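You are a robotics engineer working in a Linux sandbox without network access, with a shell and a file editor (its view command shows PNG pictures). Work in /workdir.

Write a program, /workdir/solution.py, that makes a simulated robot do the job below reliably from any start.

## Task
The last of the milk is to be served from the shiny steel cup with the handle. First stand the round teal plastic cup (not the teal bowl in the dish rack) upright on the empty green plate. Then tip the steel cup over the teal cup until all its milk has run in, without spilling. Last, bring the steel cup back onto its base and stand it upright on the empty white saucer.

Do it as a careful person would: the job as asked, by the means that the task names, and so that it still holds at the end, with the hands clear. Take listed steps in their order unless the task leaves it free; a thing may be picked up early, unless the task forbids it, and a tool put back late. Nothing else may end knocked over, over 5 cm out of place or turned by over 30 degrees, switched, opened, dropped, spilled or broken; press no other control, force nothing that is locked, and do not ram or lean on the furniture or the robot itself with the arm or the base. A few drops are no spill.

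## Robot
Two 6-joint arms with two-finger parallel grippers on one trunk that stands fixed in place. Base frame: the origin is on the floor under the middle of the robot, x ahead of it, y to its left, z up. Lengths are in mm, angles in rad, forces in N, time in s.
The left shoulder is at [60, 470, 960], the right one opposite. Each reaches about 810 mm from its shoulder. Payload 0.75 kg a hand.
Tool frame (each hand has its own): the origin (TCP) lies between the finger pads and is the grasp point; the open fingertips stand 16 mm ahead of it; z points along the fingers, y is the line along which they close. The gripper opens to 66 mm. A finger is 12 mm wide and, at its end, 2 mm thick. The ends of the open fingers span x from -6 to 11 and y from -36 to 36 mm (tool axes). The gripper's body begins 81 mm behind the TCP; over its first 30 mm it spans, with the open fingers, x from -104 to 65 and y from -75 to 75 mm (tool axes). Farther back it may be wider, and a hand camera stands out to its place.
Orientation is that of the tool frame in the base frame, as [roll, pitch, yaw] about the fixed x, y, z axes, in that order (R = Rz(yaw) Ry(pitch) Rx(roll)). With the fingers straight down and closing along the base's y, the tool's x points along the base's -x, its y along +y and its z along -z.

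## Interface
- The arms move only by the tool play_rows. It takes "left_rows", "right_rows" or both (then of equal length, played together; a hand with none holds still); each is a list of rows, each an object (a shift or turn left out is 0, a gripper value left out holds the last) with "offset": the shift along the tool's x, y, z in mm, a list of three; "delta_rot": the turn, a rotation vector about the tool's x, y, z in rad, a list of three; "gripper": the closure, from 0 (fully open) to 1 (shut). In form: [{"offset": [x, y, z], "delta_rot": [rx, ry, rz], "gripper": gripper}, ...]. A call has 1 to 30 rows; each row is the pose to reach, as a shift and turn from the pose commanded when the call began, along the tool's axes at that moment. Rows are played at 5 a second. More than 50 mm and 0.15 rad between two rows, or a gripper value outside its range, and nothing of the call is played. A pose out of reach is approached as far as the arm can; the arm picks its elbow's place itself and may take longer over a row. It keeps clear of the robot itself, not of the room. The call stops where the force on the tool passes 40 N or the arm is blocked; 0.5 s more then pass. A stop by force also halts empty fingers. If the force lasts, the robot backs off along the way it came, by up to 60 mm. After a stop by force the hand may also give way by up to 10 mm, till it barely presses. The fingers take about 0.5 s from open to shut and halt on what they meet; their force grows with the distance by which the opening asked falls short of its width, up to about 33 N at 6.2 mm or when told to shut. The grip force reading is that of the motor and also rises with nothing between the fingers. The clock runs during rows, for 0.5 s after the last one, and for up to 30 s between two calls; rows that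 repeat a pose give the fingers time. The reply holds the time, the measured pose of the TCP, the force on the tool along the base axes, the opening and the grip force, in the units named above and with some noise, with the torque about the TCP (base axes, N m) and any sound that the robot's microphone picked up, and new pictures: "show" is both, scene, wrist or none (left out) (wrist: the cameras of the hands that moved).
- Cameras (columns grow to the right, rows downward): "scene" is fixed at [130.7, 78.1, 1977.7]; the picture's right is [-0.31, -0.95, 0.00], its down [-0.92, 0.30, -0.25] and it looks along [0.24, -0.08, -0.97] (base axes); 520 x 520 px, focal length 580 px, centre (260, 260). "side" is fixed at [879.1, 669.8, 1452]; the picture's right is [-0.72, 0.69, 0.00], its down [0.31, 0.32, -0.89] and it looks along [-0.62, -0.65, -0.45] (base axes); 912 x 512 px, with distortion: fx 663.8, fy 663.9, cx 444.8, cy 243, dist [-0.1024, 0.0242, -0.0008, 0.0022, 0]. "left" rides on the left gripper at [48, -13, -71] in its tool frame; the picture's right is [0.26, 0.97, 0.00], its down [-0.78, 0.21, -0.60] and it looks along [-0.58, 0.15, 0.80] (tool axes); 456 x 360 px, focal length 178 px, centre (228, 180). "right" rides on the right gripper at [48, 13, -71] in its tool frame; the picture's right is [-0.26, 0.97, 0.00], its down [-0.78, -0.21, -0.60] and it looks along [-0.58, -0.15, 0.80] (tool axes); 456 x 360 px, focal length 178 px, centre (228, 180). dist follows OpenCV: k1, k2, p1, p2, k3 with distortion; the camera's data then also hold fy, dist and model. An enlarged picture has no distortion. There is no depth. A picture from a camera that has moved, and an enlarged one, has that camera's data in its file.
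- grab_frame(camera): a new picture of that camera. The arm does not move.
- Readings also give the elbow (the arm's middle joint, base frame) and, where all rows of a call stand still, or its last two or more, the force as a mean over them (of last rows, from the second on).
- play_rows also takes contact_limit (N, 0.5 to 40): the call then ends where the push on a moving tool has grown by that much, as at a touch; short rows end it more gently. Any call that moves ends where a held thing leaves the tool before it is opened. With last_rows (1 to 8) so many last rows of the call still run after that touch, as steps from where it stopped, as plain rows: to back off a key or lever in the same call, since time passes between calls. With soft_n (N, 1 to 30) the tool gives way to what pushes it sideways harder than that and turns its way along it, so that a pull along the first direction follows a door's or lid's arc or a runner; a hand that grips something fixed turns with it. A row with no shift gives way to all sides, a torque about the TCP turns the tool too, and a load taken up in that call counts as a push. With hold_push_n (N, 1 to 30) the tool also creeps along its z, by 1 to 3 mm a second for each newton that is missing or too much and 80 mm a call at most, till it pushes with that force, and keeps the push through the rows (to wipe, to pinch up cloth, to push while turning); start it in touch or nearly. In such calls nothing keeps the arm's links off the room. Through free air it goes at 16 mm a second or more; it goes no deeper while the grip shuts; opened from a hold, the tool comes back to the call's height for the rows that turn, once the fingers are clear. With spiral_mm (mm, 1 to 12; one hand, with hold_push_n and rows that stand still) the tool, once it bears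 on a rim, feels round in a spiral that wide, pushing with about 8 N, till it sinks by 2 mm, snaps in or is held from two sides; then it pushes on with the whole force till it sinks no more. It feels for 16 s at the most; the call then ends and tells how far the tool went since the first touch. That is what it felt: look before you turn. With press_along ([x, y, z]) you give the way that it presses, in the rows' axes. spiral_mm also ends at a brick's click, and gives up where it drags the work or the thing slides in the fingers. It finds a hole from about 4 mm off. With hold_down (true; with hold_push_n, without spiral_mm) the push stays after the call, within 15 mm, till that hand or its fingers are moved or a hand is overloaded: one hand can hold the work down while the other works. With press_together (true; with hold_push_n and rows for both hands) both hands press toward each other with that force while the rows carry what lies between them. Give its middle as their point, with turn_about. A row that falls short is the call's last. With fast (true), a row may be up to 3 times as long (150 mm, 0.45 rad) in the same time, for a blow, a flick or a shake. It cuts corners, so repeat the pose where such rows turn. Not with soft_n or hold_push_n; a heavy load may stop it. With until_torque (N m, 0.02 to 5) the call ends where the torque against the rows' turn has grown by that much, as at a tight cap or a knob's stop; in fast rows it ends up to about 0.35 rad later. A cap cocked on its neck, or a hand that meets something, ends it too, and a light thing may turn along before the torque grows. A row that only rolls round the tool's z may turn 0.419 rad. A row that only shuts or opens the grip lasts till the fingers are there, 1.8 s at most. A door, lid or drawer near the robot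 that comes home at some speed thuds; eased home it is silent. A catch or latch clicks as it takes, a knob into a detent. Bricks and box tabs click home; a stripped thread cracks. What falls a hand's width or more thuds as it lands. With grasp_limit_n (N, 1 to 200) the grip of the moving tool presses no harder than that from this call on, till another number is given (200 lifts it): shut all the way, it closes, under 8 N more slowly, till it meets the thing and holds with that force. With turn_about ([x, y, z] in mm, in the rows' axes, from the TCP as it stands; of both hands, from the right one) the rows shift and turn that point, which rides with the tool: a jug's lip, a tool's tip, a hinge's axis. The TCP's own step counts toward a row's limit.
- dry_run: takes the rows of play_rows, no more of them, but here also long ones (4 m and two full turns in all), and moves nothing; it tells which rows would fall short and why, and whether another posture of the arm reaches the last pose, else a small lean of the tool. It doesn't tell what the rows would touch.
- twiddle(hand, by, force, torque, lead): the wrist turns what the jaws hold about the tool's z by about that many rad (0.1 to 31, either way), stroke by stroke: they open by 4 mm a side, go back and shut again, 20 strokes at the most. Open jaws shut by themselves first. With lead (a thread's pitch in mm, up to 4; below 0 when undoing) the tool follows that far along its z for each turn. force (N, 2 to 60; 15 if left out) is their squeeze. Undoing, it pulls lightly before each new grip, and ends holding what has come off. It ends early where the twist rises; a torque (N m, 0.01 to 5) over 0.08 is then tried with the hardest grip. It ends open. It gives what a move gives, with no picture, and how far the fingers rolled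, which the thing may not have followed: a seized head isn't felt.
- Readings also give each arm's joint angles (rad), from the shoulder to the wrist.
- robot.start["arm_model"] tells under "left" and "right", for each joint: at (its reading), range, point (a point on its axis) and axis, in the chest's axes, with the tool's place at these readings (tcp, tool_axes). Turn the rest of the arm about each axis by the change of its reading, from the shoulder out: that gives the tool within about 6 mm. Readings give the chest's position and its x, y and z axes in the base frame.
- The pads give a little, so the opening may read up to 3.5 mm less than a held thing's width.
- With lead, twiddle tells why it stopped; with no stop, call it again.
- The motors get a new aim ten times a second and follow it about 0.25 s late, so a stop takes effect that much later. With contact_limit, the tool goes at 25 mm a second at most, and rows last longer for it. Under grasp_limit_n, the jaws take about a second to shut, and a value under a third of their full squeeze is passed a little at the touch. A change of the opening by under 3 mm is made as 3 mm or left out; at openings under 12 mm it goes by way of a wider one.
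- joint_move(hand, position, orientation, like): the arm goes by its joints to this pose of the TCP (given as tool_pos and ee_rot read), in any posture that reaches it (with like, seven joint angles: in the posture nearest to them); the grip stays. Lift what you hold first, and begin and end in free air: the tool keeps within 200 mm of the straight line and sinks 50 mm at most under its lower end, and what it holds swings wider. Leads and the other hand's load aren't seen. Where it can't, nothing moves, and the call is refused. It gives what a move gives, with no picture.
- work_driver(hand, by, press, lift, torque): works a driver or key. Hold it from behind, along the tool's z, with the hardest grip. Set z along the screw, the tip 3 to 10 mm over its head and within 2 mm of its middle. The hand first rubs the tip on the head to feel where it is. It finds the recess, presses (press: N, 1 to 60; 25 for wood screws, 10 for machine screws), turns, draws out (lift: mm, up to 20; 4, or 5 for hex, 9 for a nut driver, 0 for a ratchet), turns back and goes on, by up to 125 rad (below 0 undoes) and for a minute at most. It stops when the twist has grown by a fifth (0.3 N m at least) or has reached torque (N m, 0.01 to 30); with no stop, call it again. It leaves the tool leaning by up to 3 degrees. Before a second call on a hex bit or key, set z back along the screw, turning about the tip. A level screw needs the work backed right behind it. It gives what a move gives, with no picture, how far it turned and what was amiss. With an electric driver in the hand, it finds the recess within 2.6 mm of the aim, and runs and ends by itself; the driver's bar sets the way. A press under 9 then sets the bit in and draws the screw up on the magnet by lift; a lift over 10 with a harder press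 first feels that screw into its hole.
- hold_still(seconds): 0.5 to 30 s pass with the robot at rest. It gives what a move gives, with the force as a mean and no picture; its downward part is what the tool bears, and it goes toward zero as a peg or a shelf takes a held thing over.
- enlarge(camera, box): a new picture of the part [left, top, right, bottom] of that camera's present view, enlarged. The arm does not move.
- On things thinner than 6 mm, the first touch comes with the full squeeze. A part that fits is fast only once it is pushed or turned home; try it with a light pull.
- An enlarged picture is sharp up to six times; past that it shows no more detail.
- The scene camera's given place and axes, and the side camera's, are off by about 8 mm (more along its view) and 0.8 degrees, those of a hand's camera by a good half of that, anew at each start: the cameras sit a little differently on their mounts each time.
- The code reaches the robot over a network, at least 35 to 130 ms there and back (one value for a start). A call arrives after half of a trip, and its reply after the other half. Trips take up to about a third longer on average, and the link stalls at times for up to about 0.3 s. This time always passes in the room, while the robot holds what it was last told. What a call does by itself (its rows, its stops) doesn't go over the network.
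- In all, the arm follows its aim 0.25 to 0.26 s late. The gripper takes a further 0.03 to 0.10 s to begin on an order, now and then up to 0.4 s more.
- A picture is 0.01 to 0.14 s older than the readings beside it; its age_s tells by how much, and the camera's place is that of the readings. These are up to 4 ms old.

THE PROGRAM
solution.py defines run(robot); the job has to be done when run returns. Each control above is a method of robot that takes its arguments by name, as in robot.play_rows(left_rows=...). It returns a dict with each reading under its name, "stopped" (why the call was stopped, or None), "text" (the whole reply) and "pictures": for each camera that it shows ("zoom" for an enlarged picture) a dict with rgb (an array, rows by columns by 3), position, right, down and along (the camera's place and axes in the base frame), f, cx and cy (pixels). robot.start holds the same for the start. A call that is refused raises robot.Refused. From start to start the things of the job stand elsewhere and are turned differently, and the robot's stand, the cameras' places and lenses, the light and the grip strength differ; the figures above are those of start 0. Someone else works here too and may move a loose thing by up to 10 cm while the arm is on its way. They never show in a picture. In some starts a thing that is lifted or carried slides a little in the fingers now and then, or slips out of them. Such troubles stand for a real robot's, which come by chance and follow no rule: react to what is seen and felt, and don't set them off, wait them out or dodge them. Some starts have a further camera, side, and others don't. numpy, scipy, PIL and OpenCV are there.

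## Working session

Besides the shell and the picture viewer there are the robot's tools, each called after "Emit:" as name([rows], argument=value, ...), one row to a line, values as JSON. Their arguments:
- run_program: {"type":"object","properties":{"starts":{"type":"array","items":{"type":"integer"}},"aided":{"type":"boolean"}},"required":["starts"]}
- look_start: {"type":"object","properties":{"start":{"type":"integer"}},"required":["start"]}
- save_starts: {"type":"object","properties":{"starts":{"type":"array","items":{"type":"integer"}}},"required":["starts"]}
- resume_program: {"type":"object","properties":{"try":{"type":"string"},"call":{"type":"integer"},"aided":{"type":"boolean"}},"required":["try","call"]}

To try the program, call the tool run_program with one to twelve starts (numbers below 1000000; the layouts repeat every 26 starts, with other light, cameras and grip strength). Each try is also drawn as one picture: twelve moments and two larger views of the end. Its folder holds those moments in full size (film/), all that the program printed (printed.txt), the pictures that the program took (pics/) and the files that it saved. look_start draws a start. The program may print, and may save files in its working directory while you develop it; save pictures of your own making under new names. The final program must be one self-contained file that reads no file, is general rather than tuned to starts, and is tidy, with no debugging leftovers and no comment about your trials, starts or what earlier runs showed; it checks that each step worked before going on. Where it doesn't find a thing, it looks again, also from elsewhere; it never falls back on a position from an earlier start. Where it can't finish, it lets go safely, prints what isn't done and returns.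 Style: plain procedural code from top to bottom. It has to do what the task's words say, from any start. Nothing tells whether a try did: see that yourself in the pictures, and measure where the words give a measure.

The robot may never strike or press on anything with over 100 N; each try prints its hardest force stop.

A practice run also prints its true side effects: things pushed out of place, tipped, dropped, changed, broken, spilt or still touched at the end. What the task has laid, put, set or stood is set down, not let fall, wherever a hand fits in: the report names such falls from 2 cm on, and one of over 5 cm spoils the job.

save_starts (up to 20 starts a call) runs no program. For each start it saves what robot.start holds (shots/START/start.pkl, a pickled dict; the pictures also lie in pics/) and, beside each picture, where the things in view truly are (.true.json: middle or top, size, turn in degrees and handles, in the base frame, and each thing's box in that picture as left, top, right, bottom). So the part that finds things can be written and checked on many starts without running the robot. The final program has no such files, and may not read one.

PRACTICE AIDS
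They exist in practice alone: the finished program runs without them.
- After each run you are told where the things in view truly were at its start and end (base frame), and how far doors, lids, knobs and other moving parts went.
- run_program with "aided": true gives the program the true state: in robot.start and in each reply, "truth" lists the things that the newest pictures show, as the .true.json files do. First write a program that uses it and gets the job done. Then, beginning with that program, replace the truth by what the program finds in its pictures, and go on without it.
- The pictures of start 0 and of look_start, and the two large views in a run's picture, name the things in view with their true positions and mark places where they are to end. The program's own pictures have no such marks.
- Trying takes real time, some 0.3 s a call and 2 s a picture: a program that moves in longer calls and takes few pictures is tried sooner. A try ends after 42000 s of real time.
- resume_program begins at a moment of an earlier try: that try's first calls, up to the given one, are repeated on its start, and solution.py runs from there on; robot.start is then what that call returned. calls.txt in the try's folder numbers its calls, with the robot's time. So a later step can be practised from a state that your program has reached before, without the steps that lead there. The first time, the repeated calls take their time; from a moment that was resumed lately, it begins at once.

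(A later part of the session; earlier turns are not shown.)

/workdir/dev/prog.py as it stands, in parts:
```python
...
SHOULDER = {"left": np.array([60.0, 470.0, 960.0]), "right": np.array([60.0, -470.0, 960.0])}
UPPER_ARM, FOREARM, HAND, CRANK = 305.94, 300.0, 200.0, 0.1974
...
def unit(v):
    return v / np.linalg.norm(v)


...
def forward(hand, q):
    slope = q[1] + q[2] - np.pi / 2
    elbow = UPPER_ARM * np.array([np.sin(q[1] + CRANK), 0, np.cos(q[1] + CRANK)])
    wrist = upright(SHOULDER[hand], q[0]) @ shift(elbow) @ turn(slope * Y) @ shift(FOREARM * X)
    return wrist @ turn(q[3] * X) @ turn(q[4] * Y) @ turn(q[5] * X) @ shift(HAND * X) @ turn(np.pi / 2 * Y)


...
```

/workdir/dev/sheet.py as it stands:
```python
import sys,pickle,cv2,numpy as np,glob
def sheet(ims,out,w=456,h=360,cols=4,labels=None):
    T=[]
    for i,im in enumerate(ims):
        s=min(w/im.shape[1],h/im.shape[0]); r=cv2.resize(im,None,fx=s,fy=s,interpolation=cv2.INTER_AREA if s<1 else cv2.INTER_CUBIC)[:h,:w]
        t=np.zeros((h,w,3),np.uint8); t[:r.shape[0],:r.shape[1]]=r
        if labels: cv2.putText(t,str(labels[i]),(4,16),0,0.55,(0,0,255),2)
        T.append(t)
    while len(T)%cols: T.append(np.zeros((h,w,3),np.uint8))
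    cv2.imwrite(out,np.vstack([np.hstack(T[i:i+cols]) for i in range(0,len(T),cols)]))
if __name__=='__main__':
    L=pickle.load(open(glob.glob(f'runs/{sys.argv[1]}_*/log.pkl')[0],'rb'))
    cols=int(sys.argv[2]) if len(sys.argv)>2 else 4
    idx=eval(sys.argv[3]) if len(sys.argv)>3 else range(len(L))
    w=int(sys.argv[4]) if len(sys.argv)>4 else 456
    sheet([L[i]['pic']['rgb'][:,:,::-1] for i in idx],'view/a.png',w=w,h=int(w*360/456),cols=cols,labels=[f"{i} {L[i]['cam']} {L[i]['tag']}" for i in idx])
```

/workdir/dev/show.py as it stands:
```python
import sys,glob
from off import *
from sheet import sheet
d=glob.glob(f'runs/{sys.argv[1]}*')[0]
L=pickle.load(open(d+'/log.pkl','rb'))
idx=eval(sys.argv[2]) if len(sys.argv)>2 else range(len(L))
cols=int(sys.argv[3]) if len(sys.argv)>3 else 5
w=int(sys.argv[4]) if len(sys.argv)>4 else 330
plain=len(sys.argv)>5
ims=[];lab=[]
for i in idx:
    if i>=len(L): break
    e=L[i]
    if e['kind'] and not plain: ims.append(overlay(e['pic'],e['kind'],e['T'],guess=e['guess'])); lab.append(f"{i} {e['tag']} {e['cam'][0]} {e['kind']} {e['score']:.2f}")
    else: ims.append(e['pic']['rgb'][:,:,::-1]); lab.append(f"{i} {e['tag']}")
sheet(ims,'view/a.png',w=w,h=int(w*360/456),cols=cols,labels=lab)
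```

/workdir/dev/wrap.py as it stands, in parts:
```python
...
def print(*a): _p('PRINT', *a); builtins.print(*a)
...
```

```bash
cd /workdir; ls runs/019_start2; ls runs/019_start2/pics | wc -l; cat runs/019_start2/out.txt | cut -c1-220 | sed -n 1,110p
```

```text
calls.txt
film
film.png
log.pkl
out.txt
pics
printed.txt
solution.py
112
[   0.0 c0] calibrate left
[   1.8 c1]      left 6 [ 378.1  351.  1107. ] F [-8.8  4.2 -7.3] o 65.9 q [20.3 -7.6 89.9  0.3 91.2 -2.5]
[   4.2 c3]      left 8 [ 301.1  468.4 1160.8] F [ 7.5 -1.5  9.4] o 65.9 q [  0.7 -32.9 102.9  -0.4  88.9   0.7]
[   4.2 c4]   -> [ 50.6  -9.1 -73. ]
[   4.2 c4] calibrate right
[   6.3 c5]      right 6 [ 379.4 -351.7 1107.9] F [-11.5  -4.6  -7. ] o 65.9 q [20.1 -7.3 89.4  0.4 91.4 -2.6]
[   8.9 c7]      right 8 [ 299.9 -469.  1160.1] F [10.3  0.4  9.6] o 65.9 q [  0.4 -33.2 103.2  -0.2  88.7   0.2]
[   8.9 c8]   -> [ 51.9  14.7 -71.8]
[   8.9 c8] clear_hands 
[   8.9 c10]   #0 search scene plate 0.99 [ 447.8 -145.2  892.5] yaw -0 lean [ 0.4 -0.1] moved [ 1.5  0.2 -7.5] true [ 434. -158.] foot 900.0 yaw 86 tilt 0
[   8.9 c12]   #1 search scene saucer 0.93 [347.9 169.7 897. ] yaw 0 lean [ 0.3 -0.2] moved [ 0.5  0.9 -3. ] true [335. 157.] foot 900.0 yaw -21 tilt 0
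[   8.9 c14]   #2 search scene cup 0.93 [626.1 -92.7 901.6] yaw 120 lean [ 1.3 -2. ] moved [0.9 0.3 1.6] true [ 613. -105.] foot 900.0 yaw 4 tilt 0
[   8.9 c16]   #3 search scene pot 0.58 [584.2  99.4 885.4] yaw -26 lean [ 1.  -0.5] moved [  6.4   8.  -14.6] true [566.   80.2] foot 900.0 yaw -27 tilt 0
[   8.9 c16] take right cup side=0 q=[ 31.2  41.2  58.   27.2  47.1 -60.2]
[   8.9 c16] overlook 
[  18.6 c17]      right 21 [ 553.4 -121.2 1076.9] F [-24.3 -16.9 -12.3] o 65.9 q [35.7 37.3 34.7 -1.3 81.3  2. ]
[  18.6 c18]   #4 closer_look right cup 0.81 [611.8 -98.7 898.3] yaw 118 lean [ 2.6 -0.7] moved [-13.   -5.3  -1.7] true [ 613. -105.] foot 900.0 yaw 4 tilt 0
[  21.2 c19]      right 8 [ 556.6  -87.1 1014.4] F [23.9 15.5  2.6] o 65.9 q [ 31.5  32.8  59.8  24.7  53.8 -56.2]
[  21.2 c20]   #5 closer_look right cup 0.73 [ 614.  -103.7  903.7] yaw 118 lean [ 1.8 -3. ] moved [ 2.2 -4.9  5.4] true [ 613. -105.] foot 900.0 yaw 4 tilt 0
[  22.7 c21]      right 2 [ 556.6  -86.9 1015.1] F [12.8  8.3 -1.6] o 30.1 q [ 31.5  32.7  59.9  24.8  53.7 -56.4]
[  24.1 c22]      right 3 [561.5 -85.9 987.2] F [21.2 13.2  0.6] o 30.1 q [ 31.4  32.2  67.9  28.9  43.1 -62.8]
[  24.1 c23]   #6 closer_look right cup 0.78 [ 617.9 -104.8  902.5] yaw 118 lean [ 2.1 -3.4] moved [ 4.  -1.2 -1.2] true [ 613. -105.] foot 900.0 yaw 4 tilt 0
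[  25.6 c24]      right 1 [562.7 -85.8 987.7] F [3.1 2.3 3.4] o 30.1 q [ 31.3  32.1  68.2  29.8  42.4 -63.9]
[  25.6 c25]   #7 closer_look right cup 0.77 [ 619.4 -105.4  901.6] yaw 118 lean [ 2.6 -3.4] moved [ 1.5 -0.6 -0.9] true [ 613. -105.] foot 900.0 yaw 4 tilt 0
[  27.4 c26]      right 5 [572.9 -88.8 964.2] F [-2.   0.   5.3] o 30.1 q [ 30.4  34.5  68.8  32.9  39.8 -67.6]
[  29.2 c27]      right 5 [575.6 -88.6 946.3] F [-9.  -5.3  1.8] o 30.1 q [ 30.2  36.2  69.2  34.3  38.7 -69.2]
[  31.2 c28]      right 2 [574.5 -89.  943.9] F [-15.8  -7.8   0.8] o 7.7 q [ 30.2  36.4  69.2  34.1  39.  -69.1]
[  31.2 c29]   #8 peek taken true [612. -99.] foot 899.0 yaw 12 tilt 2 | held [ 616.9 -107.4  899.8] yaw 120 lean [-0.  0.]
[  31.2 c29]   -> opening 7.7 level -0.2 grasp off [2.8 1.3 2.2]
[  31.2 c29] stand_on plate
[  31.2 c29] carry [ 445.4 -147.4  947.8] yaw 126 lean [0. 0.]
[  34.0 c30]      right 7 [575.6 -88.6 980.9] F [ 9.4  4.9 -5.7] o 6.7 q [ 30.2  35.   64.1  29.9  44.9 -63.6]
[  37.7 c31]      right 15 [ 401.5 -134.2  994.3] F [14.8  8.6 -0.6] o 6.7 q [ 35.9   3.3 110.5  42.1  32.3 -79.1]
[  37.7 c32]   #9 peek carried true [ 441. -138.] foot 946.0 yaw 22 tilt 4 | held [ 446.  -147.6  950.5] yaw 126 lean [ 0.3 -0.5]
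[  37.7 c32]   -> [ 446.  -147.6  950.5] yaw 126 lean [ 0.3 -0.5] opening 6.7
[  37.7 c32] post_watch 
[  42.8 c33]      left 21 [ 452.9    9.8 1068.1] F [-19.9  14.4  -7.1] o 65.9 q [ 36.2  38.7  43.3  45.4  78.9 -68.3]
[  42.8 c33]   -> left [ 452.9    9.8 1068.1] q=[-36.2  38.6  43.4 -45.4  78.8  68.2]
[  42.8 c33] guide 
[  42.8 c34]   #10 guide left cup 0.80 [ 447.6 -143.3  948.3] yaw -114 lean [ 2.3 -5.1] moved [ 2.4  4.6 -2.6] true [ 440. -138.] foot 946.0 yaw 22 tilt 5
[  42.8 c35]   #11 guide left plate 0.95 [ 443.1 -167.5  894.4] yaw -1 lean [-0.1 -2.7] moved [ -2.2 -20.1  -5.6] true [ 434. -158.] foot 900.0 yaw 86 tilt 0
[  42.8 c35]   -> place [ 439.6 -170.4  898. ] held [ 446.6 -146.2  951.7] yaw 126 lean [ 2.4 -2.4]
[  45.5 c36]      right 8 [ 395.2 -155.8  970.1] F [0.9 2.5 6.8] o 6.7 q [ 33.8   3.  114.8  43.8  32.6 -83.1]
[  46.4 c37]      right 1 [ 394.7 -157.1  965.2] F [-10.2  -6.   -1. ] o 6.7 q [ 33.7   3.4 114.8  43.6  32.9 -82.5]
[  46.4 c37] guide 
[  46.4 c38]   #12 guide left cup 0.71 [ 443.5 -176.8  914.7] yaw -115 lean [ 2.  -1.2] moved [ 2.5 -8.8 -2.5] true [ 433. -161.] foot 918.0 yaw 22 tilt 2
[  46.4 c39]   #13 still_there left plate 0.95 [ 444.  -167.8  894.2] yaw -1 lean [ 0.2 -2.9] moved [ 0.9 -0.3 -0.1] true [ 434. -158.] foot 900.0 yaw 86 tilt 0
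[  46.4 c39]   -> place [ 436.3 -159.9  899.2] held [ 437.6 -169.3  919.5] yaw 126 lean [2.1 1.5]
[  48.0 c40]      right 3 [ 393.1 -146.6  967.8] F [-10.7  -9.   -0.6] o 6.7 q [ 36.3   3.6 113.4  37.4  31.4 -76.3]
[  48.0 c40] guide 
[  48.0 c41]   #14 guide left cup 0.77 [ 442.5 -156.4  923.6] yaw 127 lean [ 0. -3.] moved [-0.4 11.4  4.7] true [ 433. -152.] foot 924.0 yaw 22 tilt 1
[  48.0 c42]   #15 still_there left plate 0.96 [ 444.  -167.8  894.3] yaw -1 lean [ 0.2 -2.9] moved [ 0.9 -0.3 -0.1] true [ 434. -158.] foot 900.0 yaw 86 tilt 0
[  48.0 c42]   -> place [ 436.6 -171.4  894.6] held [ 437.3 -160.3  923.9] yaw 126 lean [ 0.1 -0.2]
[  49.6 c43]      right 3 [ 392.  -156.8  960.7] F [12.6  9.7 -3.1] o 6.7 q [ 34.9   3.5 114.9  39.3  32.1 -79.7]
[  50.4 c44]      right 1 [ 392.7 -157.9  963.9] F [12.8 10.6 -2.5] o 6.7 q [ 34.8   2.9 115.2  39.5  31.6 -79.4]
[  50.4 c44] guide 
[  50.4 c45]   #16 guide left cup 0.72 [ 440.6 -184.3  913. ] yaw 129 lean [-0.2 -0.5] moved [ -1.4 -16.5  -6.4] true [ 432. -163.] foot 920.0 yaw 22 tilt 0
[  50.4 c46]   #17 still_there left plate 0.95 [ 443.8 -167.8  894.3] yaw -1 lean [ 0.2 -2.8] moved [ 0.7 -0.4 -0. ] true [ 434. -158.] foot 900.0 yaw 86 tilt 0
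[  50.4 c46]   -> place [ 436.6 -155.   899.4] held [ 435.  -171.8  918.1] yaw 126 lean [-0.1  2.2]
[  52.3 c47]      right 4 [ 393.5 -142.4  972.3] F [-9.7 -9.9 -0.4] o 6.7 q [ 37.4   3.1 113.8  36.3  29.  -75.8]
[  53.1 c48]      right 1 [ 392.2 -140.5  970.1] F [2.  0.  5.9] o 6.7 q [ 37.6   3.4 113.9  37.5  28.8 -77.1]
[  53.1 c48] guide 
[  53.1 c49]   #18 guide left cup 0.77 [ 441.2 -150.3  926.6] yaw -168 lean [ 0.2 -6.1] moved [-0.7 16.   5.4] true [ 432. -144.] foot 926.0 yaw 22 tilt 3
[  53.1 c50]   #19 still_there left plate 0.96 [ 443.7 -167.9  894.4] yaw -1 lean [ 0.2 -2.8] moved [ 0.6 -0.4  0.1] true [ 434. -158.] foot 900.0 yaw 86 tilt 0
[  53.1 c50]   -> place [ 439.3 -170.9  896.3] held [ 438.9 -153.7  928.6] yaw 126 lean [ 0.3 -3.3]
[  55.1 c51]      right 5 [ 395.1 -157.1  963.7] F [-0.9  0.9  4.4] o 6.7 q [ 34.4   3.6 114.3  39.8  32.7 -79.4]
[  55.1 c51] put_down [ 439.3 -170.9  906.3] yaw 126 lean [0. 0.]
[  56.4 c52]      right 3 [ 395.9 -157.1  955. ] F [1.  0.2 6.2] o 6.7 q [ 34.2   4.6 114.8  41.5  31.9 -81.6]
[  57.2 c53]      right 1 [ 396.  -157.4  953.4] F [2.  1.  7.2] o 6.7 q [ 34.2   4.7 115.1  41.9  31.5 -82.2]
[  58.1 c54]      right 1 [ 396.5 -157.2  953. ] F [ 1.6 -0.8  8.1] o 6.7 q [ 34.2   4.7 115.3  42.4  31.1 -82.8]
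[  59.0 c55]      right 1 [ 397.4 -157.2  952.7] F [ 1.8  0.3 12.9] o 6.7 q [ 34.2   4.7 115.5  43.   30.5 -83.4]
[  59.8 c56]      right 1 [ 398.1 -157.1  952.6] F [ 1.3 -0.8 13.8] o 6.7 q [ 34.2   4.7 115.7  43.7  30.  -84.1]
[  59.8 c57]   #20 peek letgo true [ 437. -161.] foot 908.0 yaw 22 tilt 1 | held [ 442.9 -170.4  909.1] yaw 126 lean [ 0.7 -1. ]
[  59.8 c57] let_go [ 442.9 -170.4  909.1] yaw 126 lean [ 0.7 -1. ]
[  62.0 c58]      right 2 [ 398.1 -156.9  952.9] F [-1.9 -0.4 -0.6] o 31.7 q [ 34.2   4.7 115.7  43.7  30.  -84.3]
[  64.9 c59]      right 11 [ 373.9 -169.6 1026. ] F [  0.7   2.6 -10.1] o 31.7 q [ 34.8  -5.  111.4  30.1  42.5 -67.6]
[  66.1 c60]      right 2 [ 374.4 -170.6 1027.3] F [ 2.9  0.8 -8.3] o 65.6 q [ 34.8  -5.2 111.2  29.5  42.7 -66.8]
[  66.1 c61]   #21 peek put  | held 
[  66.1 c62]   #22 stand_on left cup 0.76 [ 447.3 -171.4  905.3] yaw -173 lean [-1.1 -3.3] moved [ 4.6 -3.9  1. ] true [ 438. -160.] foot 909.0 yaw 23 tilt 0
[  66.1 c62] clear_hands 
[  71.6 c63]      left 22 [ 298.8  472.  1161.5] F [ 7.8 -1.   8. ] o 65.9 q [ -1.5 -33.2 102.9   1.3  89.2  -1.5]
[  75.5 c64]      right 16 [ 299.4 -469.8 1156.5] F [ 3.4  0.5 -6.9] o 65.6 q [ -0.8 -33.4 104.    1.   88.3  -0.9]
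[  75.5 c65]   #23 find scene plate 0.99 [ 448.3 -144.7  890.1] yaw -0 lean [ 0.8 -0.3] moved [ 2.9  2.7 -9.9] true [ 434. -158.] foot 900.0 yaw 86 tilt 0
[  75.5 c66]   #24 find scene saucer 0.92 [347.9 169.6 897.1] yaw 0 lean [ 0.3 -0.2] moved [ 0.8  3.8 -2.9] true [335. 157.] foot 900.0 yaw -21 tilt 0
[  75.5 c67]   #25 find scene cup 0.95 [ 447.2 -150.8  920.5] yaw -176 lean [-0.3  0.9] moved [ 4.2 19.6 10.5] true [ 438. -160.] foot 909.0 yaw 23 tilt 0
[  75.5 c68]   #26 find scene pot 0.58 [584.2  99.3 885.8] yaw -26 lean [ 1.1 -0.5] moved [  6.5   8.1 -14.2] true [566.   80.2] foot 900.0 yaw -27 tilt 0
[  75.5 c68] take left pot side=0 q=[-30.5  39.   55.9 -32.9  56.1  31.8]
[  75.5 c68] overlook 
[  81.3 c69]      left 17 [ 501.   118.4 1090.1] F [-15.5  13.1  -8.1] o 65.9 q [39.2 25.1 52.9 -1.8 75.4  3.1]
[  81.3 c70]   #27 closer_look left pot 0.52 [577.   71.2 903.9] yaw -28 lean [-0.2 -3.3] moved [ -0.7 -20.1   3.9] true [566.   80.2] foot 900.0 yaw -27 tilt 0
[  83.5 c71]      left 6 [ 565.9   66.5 1059.1] F [-23.3  11.7  -7.2] o 65.9 q [ 30.4  45.8  28.3  28.6  75.3 -22.3]
[  83.5 c72]   #28 closer_look left pot 0.51 [575.1  72.9 899.6] yaw -28 lean [ 0.5 -3.1] moved [-1.9  1.7 -4.2] true [566.   80.2] foot 900.0 yaw -27 tilt 0
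[  85.0 c73]      left 2 [ 567.    65.1 1060. ] F [-24.3  12.6  -8.2] o 30.1 q [ 30.3  46.4  27.3  29.2  75.4 -22.4]
[  86.6 c74]      left 5 [ 558.4   56.9 1013.7] F [ 26.3 -15.2   4.9] o 30.1 q [ 32.1  40.1  47.7  29.1  60.7 -28.3]
[  87.6 c75]      left 1 [ 558.9   56.3 1017.5] F [ 24.8 -14.7   4.1] o 30.1 q [ 32.1  39.8  47.9  29.4  60.4 -29.2]
[  87.6 c76]   #29 closer_look left pot 0.51 [572.1  75.  901. ] yaw -28 lean [ 0.8 -3.4] moved [-3.   2.2  1.4] true [566.   80.2] foot 900.0 yaw -27 tilt 0
[  88.6 c77]      left 1 [ 556.1   58.9 1019.7] F [ 25.  -14.6   4.3] o 30.1 q [ 32.2  38.6  49.5  28.9  59.8 -28.9]
[  88.6 c78]   #30 closer_look left pot 0.52 [572.1  75.1 901.3] yaw -28 lean [ 0.8 -3.3] moved [0.  0.1 0.3] true [566.   80.2] foot 900.0 yaw -27 tilt 0
[  90.3 c79]      left 4 [550.8  56.  992.8] F [ 23.6 -14.5   2.1] o 30.1 q [ 32.9  37.9  55.7  29.9  54.7 -31.2]
[  91.5 c80]      left 3 [550.3  53.2 983. ] F [ 18.4 -10.1   7. ] o 29.8 q [ 33.   37.9  58.1  31.8  51.9 -33.7]
[  92.8 c81]      left 2 [550.6  53.9 983.3] F [ 3.6 -2.   1.2] o 7.7 q [ 32.9  37.8  58.2  31.8  51.9 -33.7]
[  92.8 c82]   #31 peek taken true [570.8  74.1] foot 900.0 yaw -38 tilt 1 | held [567.3  73.9 899.9] yaw -28 lean [-0.  0.]
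[  92.8 c82]   -> opening 7.7 level -0.1 grasp off [-1.7  0.8 -0.9]
[  92.8 c82] carry [544.8  60.6 924.9] yaw -38 lean [0. 0.]
[  94.7 c83]      left 5 [ 548.6   54.4 1002.7] F [ -5.4   3.4 -11.6] o 5.4 q [ 33.   37.7  54.3  29.7  56.3 -29.9]
[  95.7 c84]      left 2 [ 550.9   52.9 1008.2] F [ 7.8 -5.5 -6.8] o 4.8 q [ 33.   37.6  53.8  30.1  55.8 -31.2]
[  97.3 c85]      left 5 [ 526.3   43.9 1010.2] F [-20.2  12.7  -9. ] o 4.8 q [ 33.3  37.6  53.5  34.8  61.3 -40. ]
[  97.3 c86]   #32 peek carried true [553.9  51.2] foot 914.0 yaw -52 tilt 13 | held [546.2  60.7 926.8] yaw -38 lean [-0. -0.]
[  97.3 c86]   -> [546.2  60.7 926.8] yaw -38 lean [-0. -0.] opening 4.8
[  97.3 c86] put_down [544.8  60.6 899.9] yaw -38 lean [0. 0.]
```

```bash
cd /workdir; cat runs/019_start2/out.txt | cut -c1-180 | sed -n 111,190p
```

```text
[  99.4 c87]      left 6 [523.7  41.7 990. ] F [ 4.2 -2.6  4.1] o 4.8 q [ 33.4  37.8  57.3  37.1  58.  -43.5]
[ 100.2 c88]      left 1 [523.1  40.7 989.2] F [12.5 -7.7 10.1] o 4.8 q [ 33.4  37.8  57.6  37.5  57.8 -44.1]
[ 101.1 c89]      left 1 [523.4  39.9 988.6] F [ 14.2 -10.1  12.2] o 4.8 q [ 33.5  37.8  57.9  37.9  57.3 -44.7]
[ 101.9 c90]      left 1 [523.8  39.6 988.5] F [15.7 -9.1 11.9] o 4.8 q [ 33.5  37.7  58.2  38.1  56.9 -45. ]
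[ 102.8 c91]      left 1 [523.6  39.8 988.5] F [16.  -9.8 12.8] o 4.8 q [ 33.5  37.5  58.6  38.3  56.5 -45.3]
[ 102.8 c92]   #33 peek letgo true [551.4  48.8] foot 897.0 yaw -50 tilt 11 | held [544.9  53.9 905. ] yaw -39 lean [-1.6 -0.8]
[ 102.8 c92] let_go [544.9  53.9 905. ] yaw -39 lean [-1.6 -0.8]
[ 104.3 c93]      left 2 [521.9  38.9 988.9] F [ 2.2 -2.6  8.7] o 31.4 q [ 33.6  37.3  58.8  38.3  56.4 -45.8]
[ 107.1 c94]      left 11 [ 520.7   59.6 1064.2] F [ 0.6 -0.8 -7. ] o 32.0 q [ 32.1  34.7  48.4  33.7  68.7 -36.8]
[ 108.4 c95]      left 2 [ 520.4   60.2 1066.9] F [ 18.9 -13.1   3.5] o 65.9 q [ 32.   34.4  48.3  33.7  68.8 -37. ]
[ 108.4 c96]   #34 peek put  | held 
[ 108.4 c96] clear_hands 
[ 113.2 c97]      left 20 [ 298.3  471.4 1160.3] F [ 8.9 -0.1  7.2] o 65.9 q [ -1.5 -33.8 103.6   1.4  88.5  -1.2]
[ 113.2 c98]   #35 find scene plate 0.99 [ 448.3 -144.7  890.1] yaw -0 lean [ 0.8 -0.3] moved [ 2.9  2.6 -9.9] true [ 434. -158.] foot 900.0 yaw 86 tilt 0
[ 113.2 c99]   #36 find scene saucer 0.92 [347.9 169.6 897.2] yaw 0 lean [ 0.3 -0.2] moved [ 0.8  3.8 -2.8] true [335. 157.] foot 900.0 yaw -21 tilt 0
[ 113.2 c100]   #37 find scene cup 0.95 [ 446.7 -150.9  921. ] yaw -112 lean [-0.2 -0.4] moved [-3.6 -2.8 11. ] true [ 438. -160.] foot 909.0 yaw 23 tilt 0
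[ 113.2 c101]   #38 find scene pot 0.62 [571.2  64.8 884.8] yaw -54 lean [ 0.9 -0.4] moved [ 26.3  10.9 -15.2] true [553.4  46.6] foot 900.0 yaw -54 tilt 0
[ 113.2 c101] take right pot side=-1 q=[ 35.6  48.4  52.6  41.7  28.1 -41.7]
[ 113.2 c101] overlook 
[ 118.7 c102]      right 19 [ 479.1   -8.7 1068.9] F [-15.8 -17.4  -8.6] o 65.6 q [48.1 30.7 51.6 -1.1 60.3  2.1]
[ 118.7 c103]   #39 closer_look right pot 0.54 [552.4  49.8 899.2] yaw -51 lean [1. 0.] moved [-12.3  -7.3  -0.8] true [553.4  46.6] foot 900.0 yaw -54 tilt 0
[ 121.4 c104]      right 7 [ 574.5  -44.9 1007.3] F [1.6 2.  5.5] o 65.6 q [ 32.8  34.1  68.4  49.3  31.1 -52. ]
[ 121.4 c105]   #40 closer_look right pot 0.64 [560.3  45.6 902.7] yaw -51 lean [-2.5  1.7] moved [ 7.9 -4.2  3.6] true [553.4  46.6] foot 900.0 yaw -54 tilt 0
[ 124.5 c106]      right 2 [ 574.9  -46.3 1002.4] F [-9.5 -6.3  0.7] o 21.8 q [ 32.8  34.3  68.9  49.6  30.8 -52.3]
[ 125.7 c107]      right 3 [591.3 -34.6 985.1] F [-19.2 -13.5  -1.2] o 21.8 q [ 33.   40.3  60.1  42.8  33.9 -45.1]
[ 126.8 c108]      right 2 [591.6 -36.8 977.5] F [7.8 4.8 2.8] o 21.8 q [ 33.   40.5  61.   42.4  33.2 -45.4]
[ 126.8 c109]   #41 closer_look right pot 0.58 [557.3  44.5 904.6] yaw -51 lean [-2.4  2.3] moved [-2.9 -1.1  1.9] true [553.4  46.6] foot 900.0 yaw -54 tilt 0
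[ 127.8 c110]      right 1 [588.3 -36.  977.1] F [21.4 14.4 -3.2] o 21.8 q [ 33.   40.3  61.3  43.4  33.9 -45.2]
[ 128.8 c111]      right 2 [588.6 -39.6 980.3] F [19.5 12.3 -3.3] o 21.8 q [ 32.6  39.8  61.4  43.1  34.6 -45.3]
[ 128.8 c112]   #42 closer_look right pot 0.50 [556.3  42.4 903.7] yaw -51 lean [-3.   1.7] moved [-1.  -2.1 -0.9] true [553.4  46.6] foot 900.0 yaw -54 tilt 0
[ 130.5 c113]      right 4 [600.2 -20.7 975.7] F [-21.  -15.2  -0.5] o 21.8 q [ 34.   44.3  54.6  39.3  34.  -41.6]
[ 132.1 c114]      right 5 [604.8 -10.3 958.7] F [-20.3 -14.1   0.8] o 21.8 q [ 34.4  48.3  49.9  38.3  35.1 -40.1]
[ 133.4 c115]      right 2 [604.8  -9.9 958.5] F [-22.5 -15.5   0.3] o 9.3 q [ 34.4  48.4  49.8  38.2  35.1 -39.9]
[ 133.4 c116]   #43 peek taken true [553.5  47.9] foot 900.0 yaw -46 tilt 0 | held [558.   45.2 905. ] yaw -51 lean [ 0. -0.]
[ 133.4 c116]   -> opening 9.3 level 5.0 grasp off [-0.  -0.2  1.7]
[ 133.4 c116] pour 
[ 133.4 c116] carry [ 445.3 -167.5 1000. ] yaw -103 lean [0. 0.]
[ 136.3 c117]      right 10 [604.4 -11.2 994.8] F [  2.5   1.4 -10.5] o 9.6 q [ 34.5  48.2  42.2  30.9  43.  -31.6]
[ 138.0 c118]      right 5 [ 604.4   -8.  1017.6] F [  5.9   4.9 -12.9] o 9.6 q [ 34.5  48.1  39.   30.8  44.9 -30.3]
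[ 138.9 c119]    !! stopped in row 2 (right hand): the force on the tool passed its limit at 52 N (the readings are from after the stop); the commanded pose is now the measured one
[ 138.9 c119]      right 19 [ 603.4  -12.7 1000.8] F [-21.9 -15.1  -6.5] o 9.6 q [ 34.4  47.4  42.8  30.9  43.  -30.7]
[ 138.9 c119] PRINT Trying again, because the right arm was stopped: stopped in row 2 (right hand): the force on the tool passed its limit at 52 N (the readings are from after the 
[ 138.9 c119] clear_hands 
[ 138.9 c119] carry [558.   45.2 930. ] yaw -51 lean [ 0. -0.]
[ 139.8 c120]      right 1 [604.9 -11.4 985.2] F [20.8 13.3 -0.6] o 9.6 q [ 34.4  47.7  45.5  33.2  39.9 -34.6]
[ 141.6 c121]    !! stopped in row 4 (right hand): the force on the tool passed its limit at 40 N (the readings are from after the stop); the commanded pose is now the measured one
[ 141.6 c121]      right 4 [603.3 -14.4 976.8] F [-15.3 -10.5  -5.3] o 9.6 q [ 34.3  47.7  46.6  33.3  40.1 -34.3]
[ 141.6 c121] PRINT Trying again, because the right arm was stopped: stopped in row 4 (right hand): the force on the tool passed its limit at 40 N (the readings are from after the 
[ 141.6 c121] clear_hands 
[ 141.6 c121] carry [558.   45.2 930. ] yaw -51 lean [ 0. -0.]
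[ 142.6 c122]      right 2 [603.7 -15.4 963.7] F [25.8 15.4 -2.7] o 9.6 q [ 34.   47.8  49.4  36.7  37.6 -38.3]
[ 144.4 c123]    !! stopped in row 4 (right hand): the force on the tool passed its limit at 40 N (the readings are from after the stop); the commanded pose is now the measured one
[ 144.4 c123]      right 4 [602.5 -17.2 962.4] F [-11.8  -7.5  -3.1] o 9.3 q [ 34.   47.5  49.9  36.2  37.7 -37.6]
[ 144.4 c123] PRINT Trying again, because the right arm was stopped: stopped in row 4 (right hand): the force on the tool passed its limit at 40 N (the readings are from after the 
[ 144.4 c123] clear_hands 
[ 144.4 c123] carry [558.   45.2 930. ] yaw -51 lean [ 0. -0.]
[ 145.8 c124]      right 4 [603.2 -18.9 959.3] F [28.1 17.3 -3.5] o 9.3 q [ 33.8  47.4  50.8  37.2  37.  -38.5]
[ 147.5 c125]      right 5 [599.9 -18.4 964.3] F [ 28.1  17.8 -10.1] o 9.6 q [ 34.   46.5  51.4  36.7  37.2 -39.1]
[ 148.6 c126]    !! stopped in row 3 (right hand): the force on the tool passed its limit at 40 N (the readings are from after the stop); the commanded pose is now the measured one
[ 148.6 c126]      right 4 [599.9 -18.3 964.7] F [-6.7 -3.4 -2.8] o 9.6 q [ 34.   46.5  51.4  36.8  37.2 -39.3]
[ 148.6 c126] PRINT Trying again, because the right arm was stopped: stopped in row 3 (right hand): the force on the tool passed its limit at 40 N (the readings are from after the 
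[ 148.6 c126] clear_hands 
[ 148.6 c126] carry [558.   45.2 930. ] yaw -51 lean [ 0. -0.]
[ 150.1 c127]      right 4 [599.6 -22.9 958.1] F [23.4 15.1 -2.4] o 9.3 q [ 33.5  46.5  52.4  37.8  37.6 -39.8]
[ 151.9 c128]      right 6 [599.3 -19.6 967.8] F [  5.6   3.5 -13.3] o 9.6 q [ 33.8  46.   51.8  37.9  37.4 -41.1]
[ 153.2 c129]    !! stopped in row 4 (right hand): the force on the tool passed its limit at 40 N (the readings are from after the stop); the commanded pose is now the measured one
[ 153.2 c129]      right 4 [598.2 -18.7 967.3] F [-13.2  -7.7  -3.3] o 9.6 q [ 33.9  46.   52.   38.1  37.3 -41. ]
[ 153.2 c129] PRINT Trying again, because the right arm was stopped: stopped in row 4 (right hand): the force on the tool passed its limit at 40 N (the readings are from after the 
[ 153.2 c129] clear_hands 
[ 153.2 c129] carry [558.   45.2 930. ] yaw -51 lean [ 0. -0.]
[ 154.5 c130]      right 3 [597.5 -20.9 966.1] F [ 5.6  4.5 -4.9] o 9.6 q [ 33.6  46.   52.   38.3  38.1 -41.2]
[ 156.0 c131]      right 4 [599.1 -20.8 968.3] F [ -1.5  -0.7 -11.6] o 9.6 q [ 33.5  46.   52.   38.8  37.7 -40.7]
[ 157.4 c132]    !! stopped in row 4 (right hand): the force on the tool passed its limit at 40 N (the readings are from after the stop); the commanded pose is now the measured one
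[ 157.4 c132]      right 4 [598.9 -21.1 967.8] F [-14.7  -7.4  -3.6] o 9.6 q [ 33.5  45.9  52.1  38.8  37.6 -41.9]
[ 157.4 c132] PRINT Trying again, because the right arm was stopped: stopped in row 4 (right hand): the force on the tool passed its limit at 40 N (the readings are from after the 
[ 157.4 c132] clear_hands 
[ 157.4 c132] carry [558.   45.2 930. ] yaw -51 lean [ 0. -0.]
[ 158.7 c133]      right 3 [598.  -22.  967.5] F [ 1.4  0.8 -5.4] o 9.6 q [ 33.4  45.9  51.9  38.8  38.5 -41.8]
[ 160.2 c134]      right 4 [599.5 -22.9 965. ] F [29.1 19.1 -5.6] o 9.6 q [ 33.2  45.9  52.8  40.6  37.5 -42.9]
[ 162.2 c135]    !! stopped in row 4 (right hand): the force on the tool passed its limit at 40 N (the readings are from after the stop); the commanded pose is now the measured one
```

```bash
cd /workdir; cat > dev/t16.py <<'E'
import re,glob,sys
from off import *
rows=[]
for d in sorted(glob.glob('runs/*')):
    try: L=open(d+'/out.txt').read().split('\n')
    except: continue
    held=None
    for l in L:
        m=re.match(r'\[.*?c(\d+)\]\s+(left|right) (\d+) \[(.*?)\] F \[(.*?)\] o ([\d.]+) q \[(.*?)\]',l)
        if not m: continue
        h=m[2]; p=np.array(m[4].split(),float); F=np.array(m[5].split(),float); o=float(m[6]); q=np.radians(np.array(m[7].split(),float))
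        if h=='left': q=q*[-1,1,1,-1,1,-1]
        T=forward(h,q); w=T[:3,3]-HAND*T[:3,2]-SHOULDER[h]
        rows.append((d[5:],h,np.degrees(q[2]),F@unit(w),o,np.linalg.norm(F)))
import collections
G=collections.defaultdict(list)
for r in rows: G[r[0].split('_')[1],r[1]].append(r)
for k,v in sorted(G.items()):
    s=''
    for lo,hi in ((20,32),(32,42),(42,50),(50,58),(58,66),(66,76),(76,90),(90,130)):
        e=[r[5] for r in v if lo<=r[2]<hi and r[4]>14]; l=[r[5] for r in v if lo<=r[2]<hi and r[4]<=14]
        s+=f" {max(e,default=0):3.0f}/{max(l,default=0):2.0f} "
    print(f'{k[0]:8s} {k[1]:5s}',s)
E
OMP_NUM_THREADS=1 python3 dev/t16.py; grep -h "passed its limit" runs/*/out.txt | grep '!!' | sed 's/.*limit at//' | cut -c1-6 | sort | uniq -c; grep -c "!! stopped" runs/*/out.txt | grep -v ":0"
```

```text
start0   left     0/ 0   28/35   28/33   30/27   21/ 0   21/ 0   15/22   19/21 
start0   right    0/ 0    0/34    6/29   28/ 8   28/21   25/ 4   20/21   33/29 
start11  left     0/ 0    0/13   32/38   28/13   24/ 0   25/ 0   17/ 0   14/ 0 
start11  right    0/ 0    0/ 0    0/ 0   22/ 7   24/22   22/23   16/35   13/33 
start12  left    25/ 0    0/ 0   32/ 0   21/30    9/29   18/ 0   14/ 0   13/ 0 
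start12  right    0/ 0   28/38   30/36   27/33   27/ 9   23/16   14/ 0   13/18 
start17  left     0/ 0    0/ 0   29/ 0   27/ 0   24/ 0    0/ 0    9/ 0   16/ 0 
start17  right    0/ 0   33/ 0   29/ 0   28/31   27/27   26/26   20/16   18/24 
start18  left     0/ 0    0/ 0   32/ 0   25/ 0   25/ 0    0/ 0   18/26   19/20 
start18  right    0/ 0    0/ 0   29/ 0   26/ 0   30/11   20/ 4   19/ 9   13/18 
start2   left    29/ 0    0/ 0   31/ 0   28/26   22/23    0/ 0   13/ 0   12/ 0 
start2   right    0/ 0   32/15   25/30   26/35   29/25   25/18   15/ 0   14/17 
start3   left     0/ 0    0/ 0   30/ 0   26/ 0    0/ 0   21/ 0    8/ 0   14/ 0 
start3   right    0/ 0   31/ 0   31/34   31/27   28/15   24/ 8   19/23   20/18 
     22  40 N 
      1  43 N 
      1  50 N 
      1  52 N 
runs/019_start0/out.txt:3
runs/019_start11/out.txt:8
runs/019_start12/out.txt:8
runs/019_start2/out.txt:8
```

```bash
cd /workdir; for s in 12 11 0; do echo == $s; grep -n -B4 -A1 -m2 '!! stopped' runs/019_start$s/out.txt | cut -c1-170; done; cat runs/019_start2/calls.txt | sed -n 115,124p | cut -c1-300
```

```text
== 12
149-[ 123.0 c119] pour 
150-[ 123.0 c119] carry [ 357.3 -103.6  993.2] yaw -84 lean [0. 0.]
151-[ 125.7 c120]      right 10 [547.1  66.6 986.4] F [ -2.7  -3.3 -13.5] o 9.6 q [ 44.8  49.5  41.4  18.   37.4 -12.4]
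152-[ 127.2 c121]      right 5 [ 551.9   64.8 1008. ] F [27.2 25.7 -5.5] o 9.6 q [ 44.4  49.5  37.9  17.3  39.6 -10.5]
153:[ 128.8 c122]    !! stopped in row 3 (right hand): the force on the tool passed its limit at 50 N (the readings are from after the stop); the commanded pose is now th
154-[ 128.8 c122]      right 21 [543.5  56.  961.4] F [-22.2 -21.7  -4. ] o 9.6 q [ 44.9  48.   47.8  16.1  34.5 -10.3]
--
198-[ 166.2 c157]   -> opening 9.4 level -3.9 grasp off [0.4 0.3 0.3]
199-[ 166.2 c157] pour 
200-[ 166.2 c157] carry [ 362.5 -102.3  991.1] yaw -69 lean [0. 0.]
201-[ 168.9 c158]      right 10 [555.4  59.8 989.6] F [-15.4 -17.6 -10.1] o 9.6 q [ 49.3  50.7  37.8 -13.4  40.6  26.2]
202:[ 170.9 c159]    !! stopped in row 5 (right hand): the force on the tool passed its limit at 40 N (the readings are from after the stop); the commanded pose is now th
203-[ 170.9 c159]      right 5 [555.2  61.7 998.3] F [7.5 8.1 2.2] o 9.6 q [ 49.3  50.6  36.7 -12.6  40.9  25.7]
== 11
54-[  53.7 c44] guide 
55-[  53.7 c45]   #14 guide left cup 0.58 [334.9 -97.7 923.7] yaw 88 lean [ 0.2 -0.9] moved [-0.6  6.7 13.8] true [336. -93.] foot 897.0 yaw 56 tilt 23
56-[  53.7 c46]   #15 still_there left plate 0.98 [ 335.  -107.5  884.6] yaw -0 lean [0.1 0.7] moved [ 0.7 -0.8  0.7] true [347. -73.] foot 900.0 yaw 88 tilt 0
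57-[  53.7 c46]   -> place [341.1 -98.6 858.4] held [341.4 -89.4 898.2] yaw 27 lean [-0.  -1.5]
58:[  55.6 c47]    !! stopped in row 4 (right hand): the force on the tool passed its limit at 40 N (the readings are from after the stop); the commanded pose is now the 
59-[  55.6 c47]      right 4 [300.7 -59.3 939.7] F [-2.4 -2.4  0.6] o 15.8 q [ 65.9  18.   91.2 -17.4  59.9  12. ]
60-[  55.6 c47] PRINT Trying again, because the right arm was stopped: stopped in row 4 (right hand): the force on the tool passed its limit at 40 N (the readings are fro
61-[  55.6 c47] clear_hands 
62-[  60.5 c48]      left 21 [ 292.9  471.2 1164.6] F [ 8.5 -1.6 10.5] o 66.0 q [ -1.2 -34.6 103.2   1.1  89.5  -1.1]
63-[  60.5 c48] carry [ 568.5 -279.2  928.6] yaw -7 lean [-0. -0.]
64:[  62.4 c49]    !! stopped in row 4 (right hand): the held thing left the tool; the commanded pose is now the measured one ['stopped in row 4 (right hand): the held th
65-[  62.4 c49]      right 8 [302.  -58.1 961.7] F [2.9 5.9 2.7] o 3.2 q [ 65.7  17.5  87.3 -16.3  64.8   9.9]
== 0
63-[  53.6 c52]   -> place [336.5 -63.1 868. ] held [343.7 -59.3 907. ] yaw 157 lean [ 0.6 -4. ]
64-[  55.3 c53]      right 4 [298.2 -39.1 945. ] F [ 0.6 -4.  26.7] o 10.8 q [62.6 15.7 94.1 -4.8 49.3 -3. ]
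65-[  56.8 c54]      right 2 [295.7 -39.  943.5] F [-3.  -9.8 26.7] o 13.1 q [62.7 15.8 94.1 -4.4 49.6 -3.2]
66-[  58.4 c55]      right 2 [292.3 -38.3 940.9] F [-4.6 -3.8 32.5] o 16.1 q [63.1 16.2 93.9 -4.3 50.2 -3.2]
67:[  59.7 c56]    !! stopped in row 2 (right hand): the force on the tool passed its limit at 40 N (the readings are from after the stop); the commanded pose is now the 
68-[  59.7 c56]      right 2 [293.4 -38.  942.1] F [2.9 3.8 4.3] o 14.7 q [62.9 16.  93.9 -4.2 49.9 -3.3]
69-[  59.7 c56] PRINT Trying again, because the right arm was stopped: stopped in row 2 (right hand): the force on the tool passed its limit at 40 N (the readings are fro
70-[  59.7 c56] clear_hands 
71-[  63.7 c57]      left 17 [ 295.9  472.5 1161.6] F [ 9.4 -0.3  9.6] o 66.0 q [ -1.9 -34.1 103.6   1.5  88.9  -1.7]
72-[  63.7 c57] carry [ 506.7 -274.   926.4] yaw 123 lean [-0.  0.]
73:[  65.5 c58]    !! stopped in row 4 (right hand): the held thing left the tool; the commanded pose is now the measured one ['stopped in row 4 (right hand): the held th
74-[  65.5 c58]      right 7 [293.  -36.3 962.8] F [2.1 6.2 3.6] o 3.0 q [63.  15.1 91.2 -3.9 53.6 -3.6]
115 133.4 s play_rows
116 133.5 s enlarge
117 136.3 s play_rows
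118 138.0 s play_rows
119 138.9 s play_rows
120 139.8 s play_rows
121 141.6 s play_rows
122 142.6 s play_rows
123 144.4 s play_rows
124 145.8 s play_rows
```

```bash
cd /workdir; sed -n 28,58p runs/019_start11/out.txt | cut -c1-200; echo; sed -n 36,63p runs/019_start0/out.txt | cut -c1-200; OMP_NUM_THREADS=1 python3 dev/show.py 019_start11 "range(9,17)" 4 400
```

```text
[  28.8 c29]   #8 peek taken true [ 567. -282.] foot 900.0 yaw 25 tilt 0 | held [ 568.5 -279.2  903.6] yaw -7 lean [-0. -0.]
[  28.8 c29]   -> opening 3.2 level 3.6 grasp off [ 0.6 -1.5  2.3]
[  28.8 c29] stand_on plate
[  28.8 c29] carry [355.2 -81.7 951.6] yaw 27 lean [0. 0.]
[  30.6 c30]      right 5 [ 555.2 -235.7  971.4] F [ 0.6  0.2 -7.8] o 3.0 q [ 30.7  31.2  63.7 -15.6  73.7   7.9]
[  35.8 c31]      right 23 [320.4 -54.5 997.4] F [ -5.3 -12.8  -3.3] o 3.0 q [ 64.5  17.6  80.8 -17.4  69.5   9.7]
[  35.8 c32]   #9 peek carried true [353. -86.] foot 947.0 yaw 59 tilt 1 | held [355.8 -82.7 953.1] yaw 27 lean [-0.1 -1. ]
[  35.8 c32]   -> [355.8 -82.7 953.1] yaw 27 lean [-0.1 -1. ] opening 3.0
[  35.8 c32] post_watch 
[  40.7 c33]      left 20 [ 420.6   64.9 1065.2] F [-22.6  14.8  -7.6] o 66.0 q [ 32.1  35.4  49.6  49.4  93.4 -85.5]
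[  40.7 c33]   -> left [ 420.6   64.9 1065.2] q=[-32.1  35.3  49.8 -49.5  93.4  85.5]
[  40.7 c33] guide 
[  40.7 c34]   #10 guide left cup 0.78 [356.9 -80.8 958.1] yaw 87 lean [2.9 2.5] moved [1.5 0.9 8.2] true [353. -85.] foot 947.0 yaw 59 tilt 2
[  40.7 c35]   #11 guide left plate 0.98 [ 334.2 -106.8  883.9] yaw -0 lean [0.2 0.6] moved [-21.  -25.1 -16.1] true [347. -73.] foot 900.0 yaw 88 tilt 0
[  40.7 c35]   -> place [ 331.3 -105.8  876.1] held [353.1 -79.5 950.5] yaw 27 lean [2.7 1.9]
[  45.1 c36]      right 14 [297.5 -74.1 954.7] F [-1.5 -0.6 10.3] o 3.8 q [ 67.4  14.6  94.2 -22.6  61.1  16.6]
[  46.6 c37]      right 2 [296.6 -73.4 952.9] F [ 0.6  6.8 16.1] o 4.6 q [ 67.5  14.7  94.4 -22.6  60.7  16.7]
[  48.1 c38]      right 2 [295.2 -77.7 950. ] F [-0.5  7.8 19.3] o 5.2 q [ 67.5  14.7  94.9 -22.6  61.3  17.3]
[  48.9 c39]      right 1 [296.6 -78.6 948.4] F [-6.3 -0.9 19.3] o 4.8 q [ 67.3  14.9  94.9 -22.4  61.4  16.7]
[  48.9 c39] guide 
[  48.9 c40]   #12 guide left cup 0.60 [ 328.8 -122.   918.1] yaw 147 lean [ 0.3 -2.6] moved [ -5.7 -14.3   6.8] true [ 329. -111.] foot 902.0 yaw 59 tilt 11
[  48.9 c41]   #13 still_there left plate 0.40 [ 334.2 -107.7  885.3] yaw -0 lean [0.6 0.6] moved [-0.  -0.9  1.4] true [346. -74.] foot 891.0 yaw 88 tilt 6
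[  48.9 c41]   -> place [339.4 -91.6 871.3] held [ 333.7 -106.7  905.5] yaw 27 lean [ 0.  -3.2]
[  50.8 c42]      right 5 [308.6 -68.9 947.3] F [-11.5 -16.8  19. ] o 5.6 q [ 65.2  18.   89.7 -18.8  63.7  13.8]
[  52.4 c43]      right 2 [309.5 -64.9 946.4] F [ -7.5 -17.   26.6] o 6.8 q [ 65.4  18.6  88.9 -18.8  63.5  12.9]
[  53.7 c44]      right 2 [305.5 -61.5 942.2] F [-0.8 -4.7 29.8] o 11.8 q [ 65.8  18.9  89.3 -18.7  62.6  13.1]
[  53.7 c44] guide 
[  53.7 c45]   #14 guide left cup 0.58 [334.9 -97.7 923.7] yaw 88 lean [ 0.2 -0.9] moved [-0.6  6.7 13.8] true [336. -93.] foot 897.0 yaw 56 tilt 23
[  53.7 c46]   #15 still_there left plate 0.98 [ 335.  -107.5  884.6] yaw -0 lean [0.1 0.7] moved [ 0.7 -0.8  0.7] true [347. -73.] foot 900.0 yaw 88 tilt 0
[  53.7 c46]   -> place [341.1 -98.6 858.4] held [341.4 -89.4 898.2] yaw 27 lean [-0.  -1.5]
[  55.6 c47]    !! stopped in row 4 (right hand): the force on the tool passed its limit at 40 N (the readings are from after the stop); the commanded pose is now the measured one ['stopped in row 4 (

[  36.9 c34]      right 2 [297.2 -27.7 993.4] F [ -8.9 -16.3  -4.6] o 3.0 q [ 65.5  17.5  81.4 -10.4  64.6  -0.4]
[  36.9 c35]   #9 peek carried true [333. -42.] foot 942.0 yaw 145 tilt 3 | held [335.8 -48.7 950.1] yaw 157 lean [-0.1  0. ]
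[  36.9 c35]   -> [335.8 -48.7 950.1] yaw 157 lean [-0.1  0. ] opening 3.0
[  36.9 c35] post_watch 
[  41.2 c36]      left 18 [ 395.9  104.6 1069.9] F [-17.5  10.3  -5.9] o 66.0 q [ 29.6  24.8  66.6  49.3  91.1 -92.4]
[  41.2 c36]   -> left [ 395.9  104.6 1069.9] q=[-29.6  24.7  66.8 -49.3  91.1  92.4]
[  41.2 c36] guide 
[  41.2 c37]   #10 guide left cup 0.73 [323.6 -27.3 932.1] yaw 160 lean [3.3 1.3] moved [-13.2  19.8 -17.2] true [334. -41.] foot 943.0 yaw 145 tilt 3
[  41.2 c38]   #11 guide left plate 0.99 [325.4 -43.8 862.6] yaw -0 lean [ 3.1 -1.7] moved [ -9.8   3.7 -37.4] true [345. -33.] foot 900.0 yaw 155 tilt 0
[  41.2 c38]   -> place [334.2 -67.3 880.1] held [334.5 -47.  948.6] yaw 157 lean [0.2 3. ]
[  44.2 c39]      right 10 [296.1 -44.5 953.8] F [ 1.3  4.6 13.1] o 3.0 q [ 66.2  15.4  93.  -15.9  53.8   4.4]
[  45.2 c40]      right 2 [294.3 -43.  951.9] F [-1.7  6.4 13.7] o 3.9 q [ 66.2  15.4  93.6 -15.5  52.7   4. ]
[  46.0 c41]      right 1 [294.3 -43.4 951.8] F [-4.6 -0.5 10.1] o 3.9 q [ 66.2  15.4  93.6 -15.4  52.9   3.8]
[  47.3 c42]      right 1 [296.3 -47.4 951.8] F [-3.8 -3.8 12. ] o 4.1 q [ 65.7  15.4  93.2 -14.9  54.2   3.9]
[  48.0 c43]      right 1 [296.2 -47.  951.4] F [-1.7  4.8 23.1] o 4.4 q [ 65.8  15.5  93.3 -15.2  53.9   4.2]
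[  48.0 c43] guide 
[  48.0 c44]   #12 guide left cup 0.69 [321.4 -57.4 895.2] yaw 156 lean [-1.6 -4.9] moved [ -3.5 -11.2   4.8] true [332. -66.] foot 904.0 yaw 141 tilt 8
[  48.0 c45]   #13 still_there left plate 1.06 [326.6 -44.  862.3] yaw -0 lean [ 3.1 -1.7] moved [ 1.2 -0.2 -0.3] true [345. -33.] foot 900.0 yaw 155 tilt 0
[  48.0 c45]   -> place [339.9 -59.9 878.8] held [336.9 -71.7 912.2] yaw 157 lean [-4.7 -3.2]
[  49.7 c46]      right 4 [304.4 -40.9 949.3] F [-0.6  3.3 23.8] o 4.6 q [63.3 15.5 93.9 -9.8 49.5  0.5]
[  50.5 c47]      right 1 [304.6 -40.2 949. ] F [-0.3 -1.8 24.7] o 4.6 q [63.2 15.5 94.  -9.4 49.2  0. ]
[  51.2 c48]      right 1 [304.4 -40.  948.9] F [ -5.1 -15.8  14.5] o 4.8 q [63.2 15.6 93.8 -9.  49.3 -0.5]
[  52.6 c49]      right 1 [303.6 -39.1 948.7] F [ -5.6 -18.6  15.9] o 5.5 q [63.2 15.9 93.3 -8.6 50.  -0.5]
[  53.6 c50]      right 1 [302.3 -38.6 947.7] F [ 9.8  9.2 24.4] o 6.4 q [63.5 15.7 94.  -9.4 49.   0.4]
[  53.6 c50] guide 
[  53.6 c51]   #14 guide left cup 0.67 [331.5 -42.1 902. ] yaw -83 lean [ 3.7 -5.7] moved [ 5.6  2.8 13.5] true [338. -58.] foot 905.0 yaw 140 tilt 9
[  53.6 c52]   #15 still_there left plate 1.01 [326.4 -43.8 862.3] yaw -0 lean [ 3.1 -1.7] moved [ 1.  -0.  -0.3] true [345. -33.] foot 900.0 yaw 155 tilt 0
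[  53.6 c52]   -> place [336.5 -63.1 868. ] held [343.7 -59.3 907. ] yaw 157 lean [ 0.6 -4. ]
```

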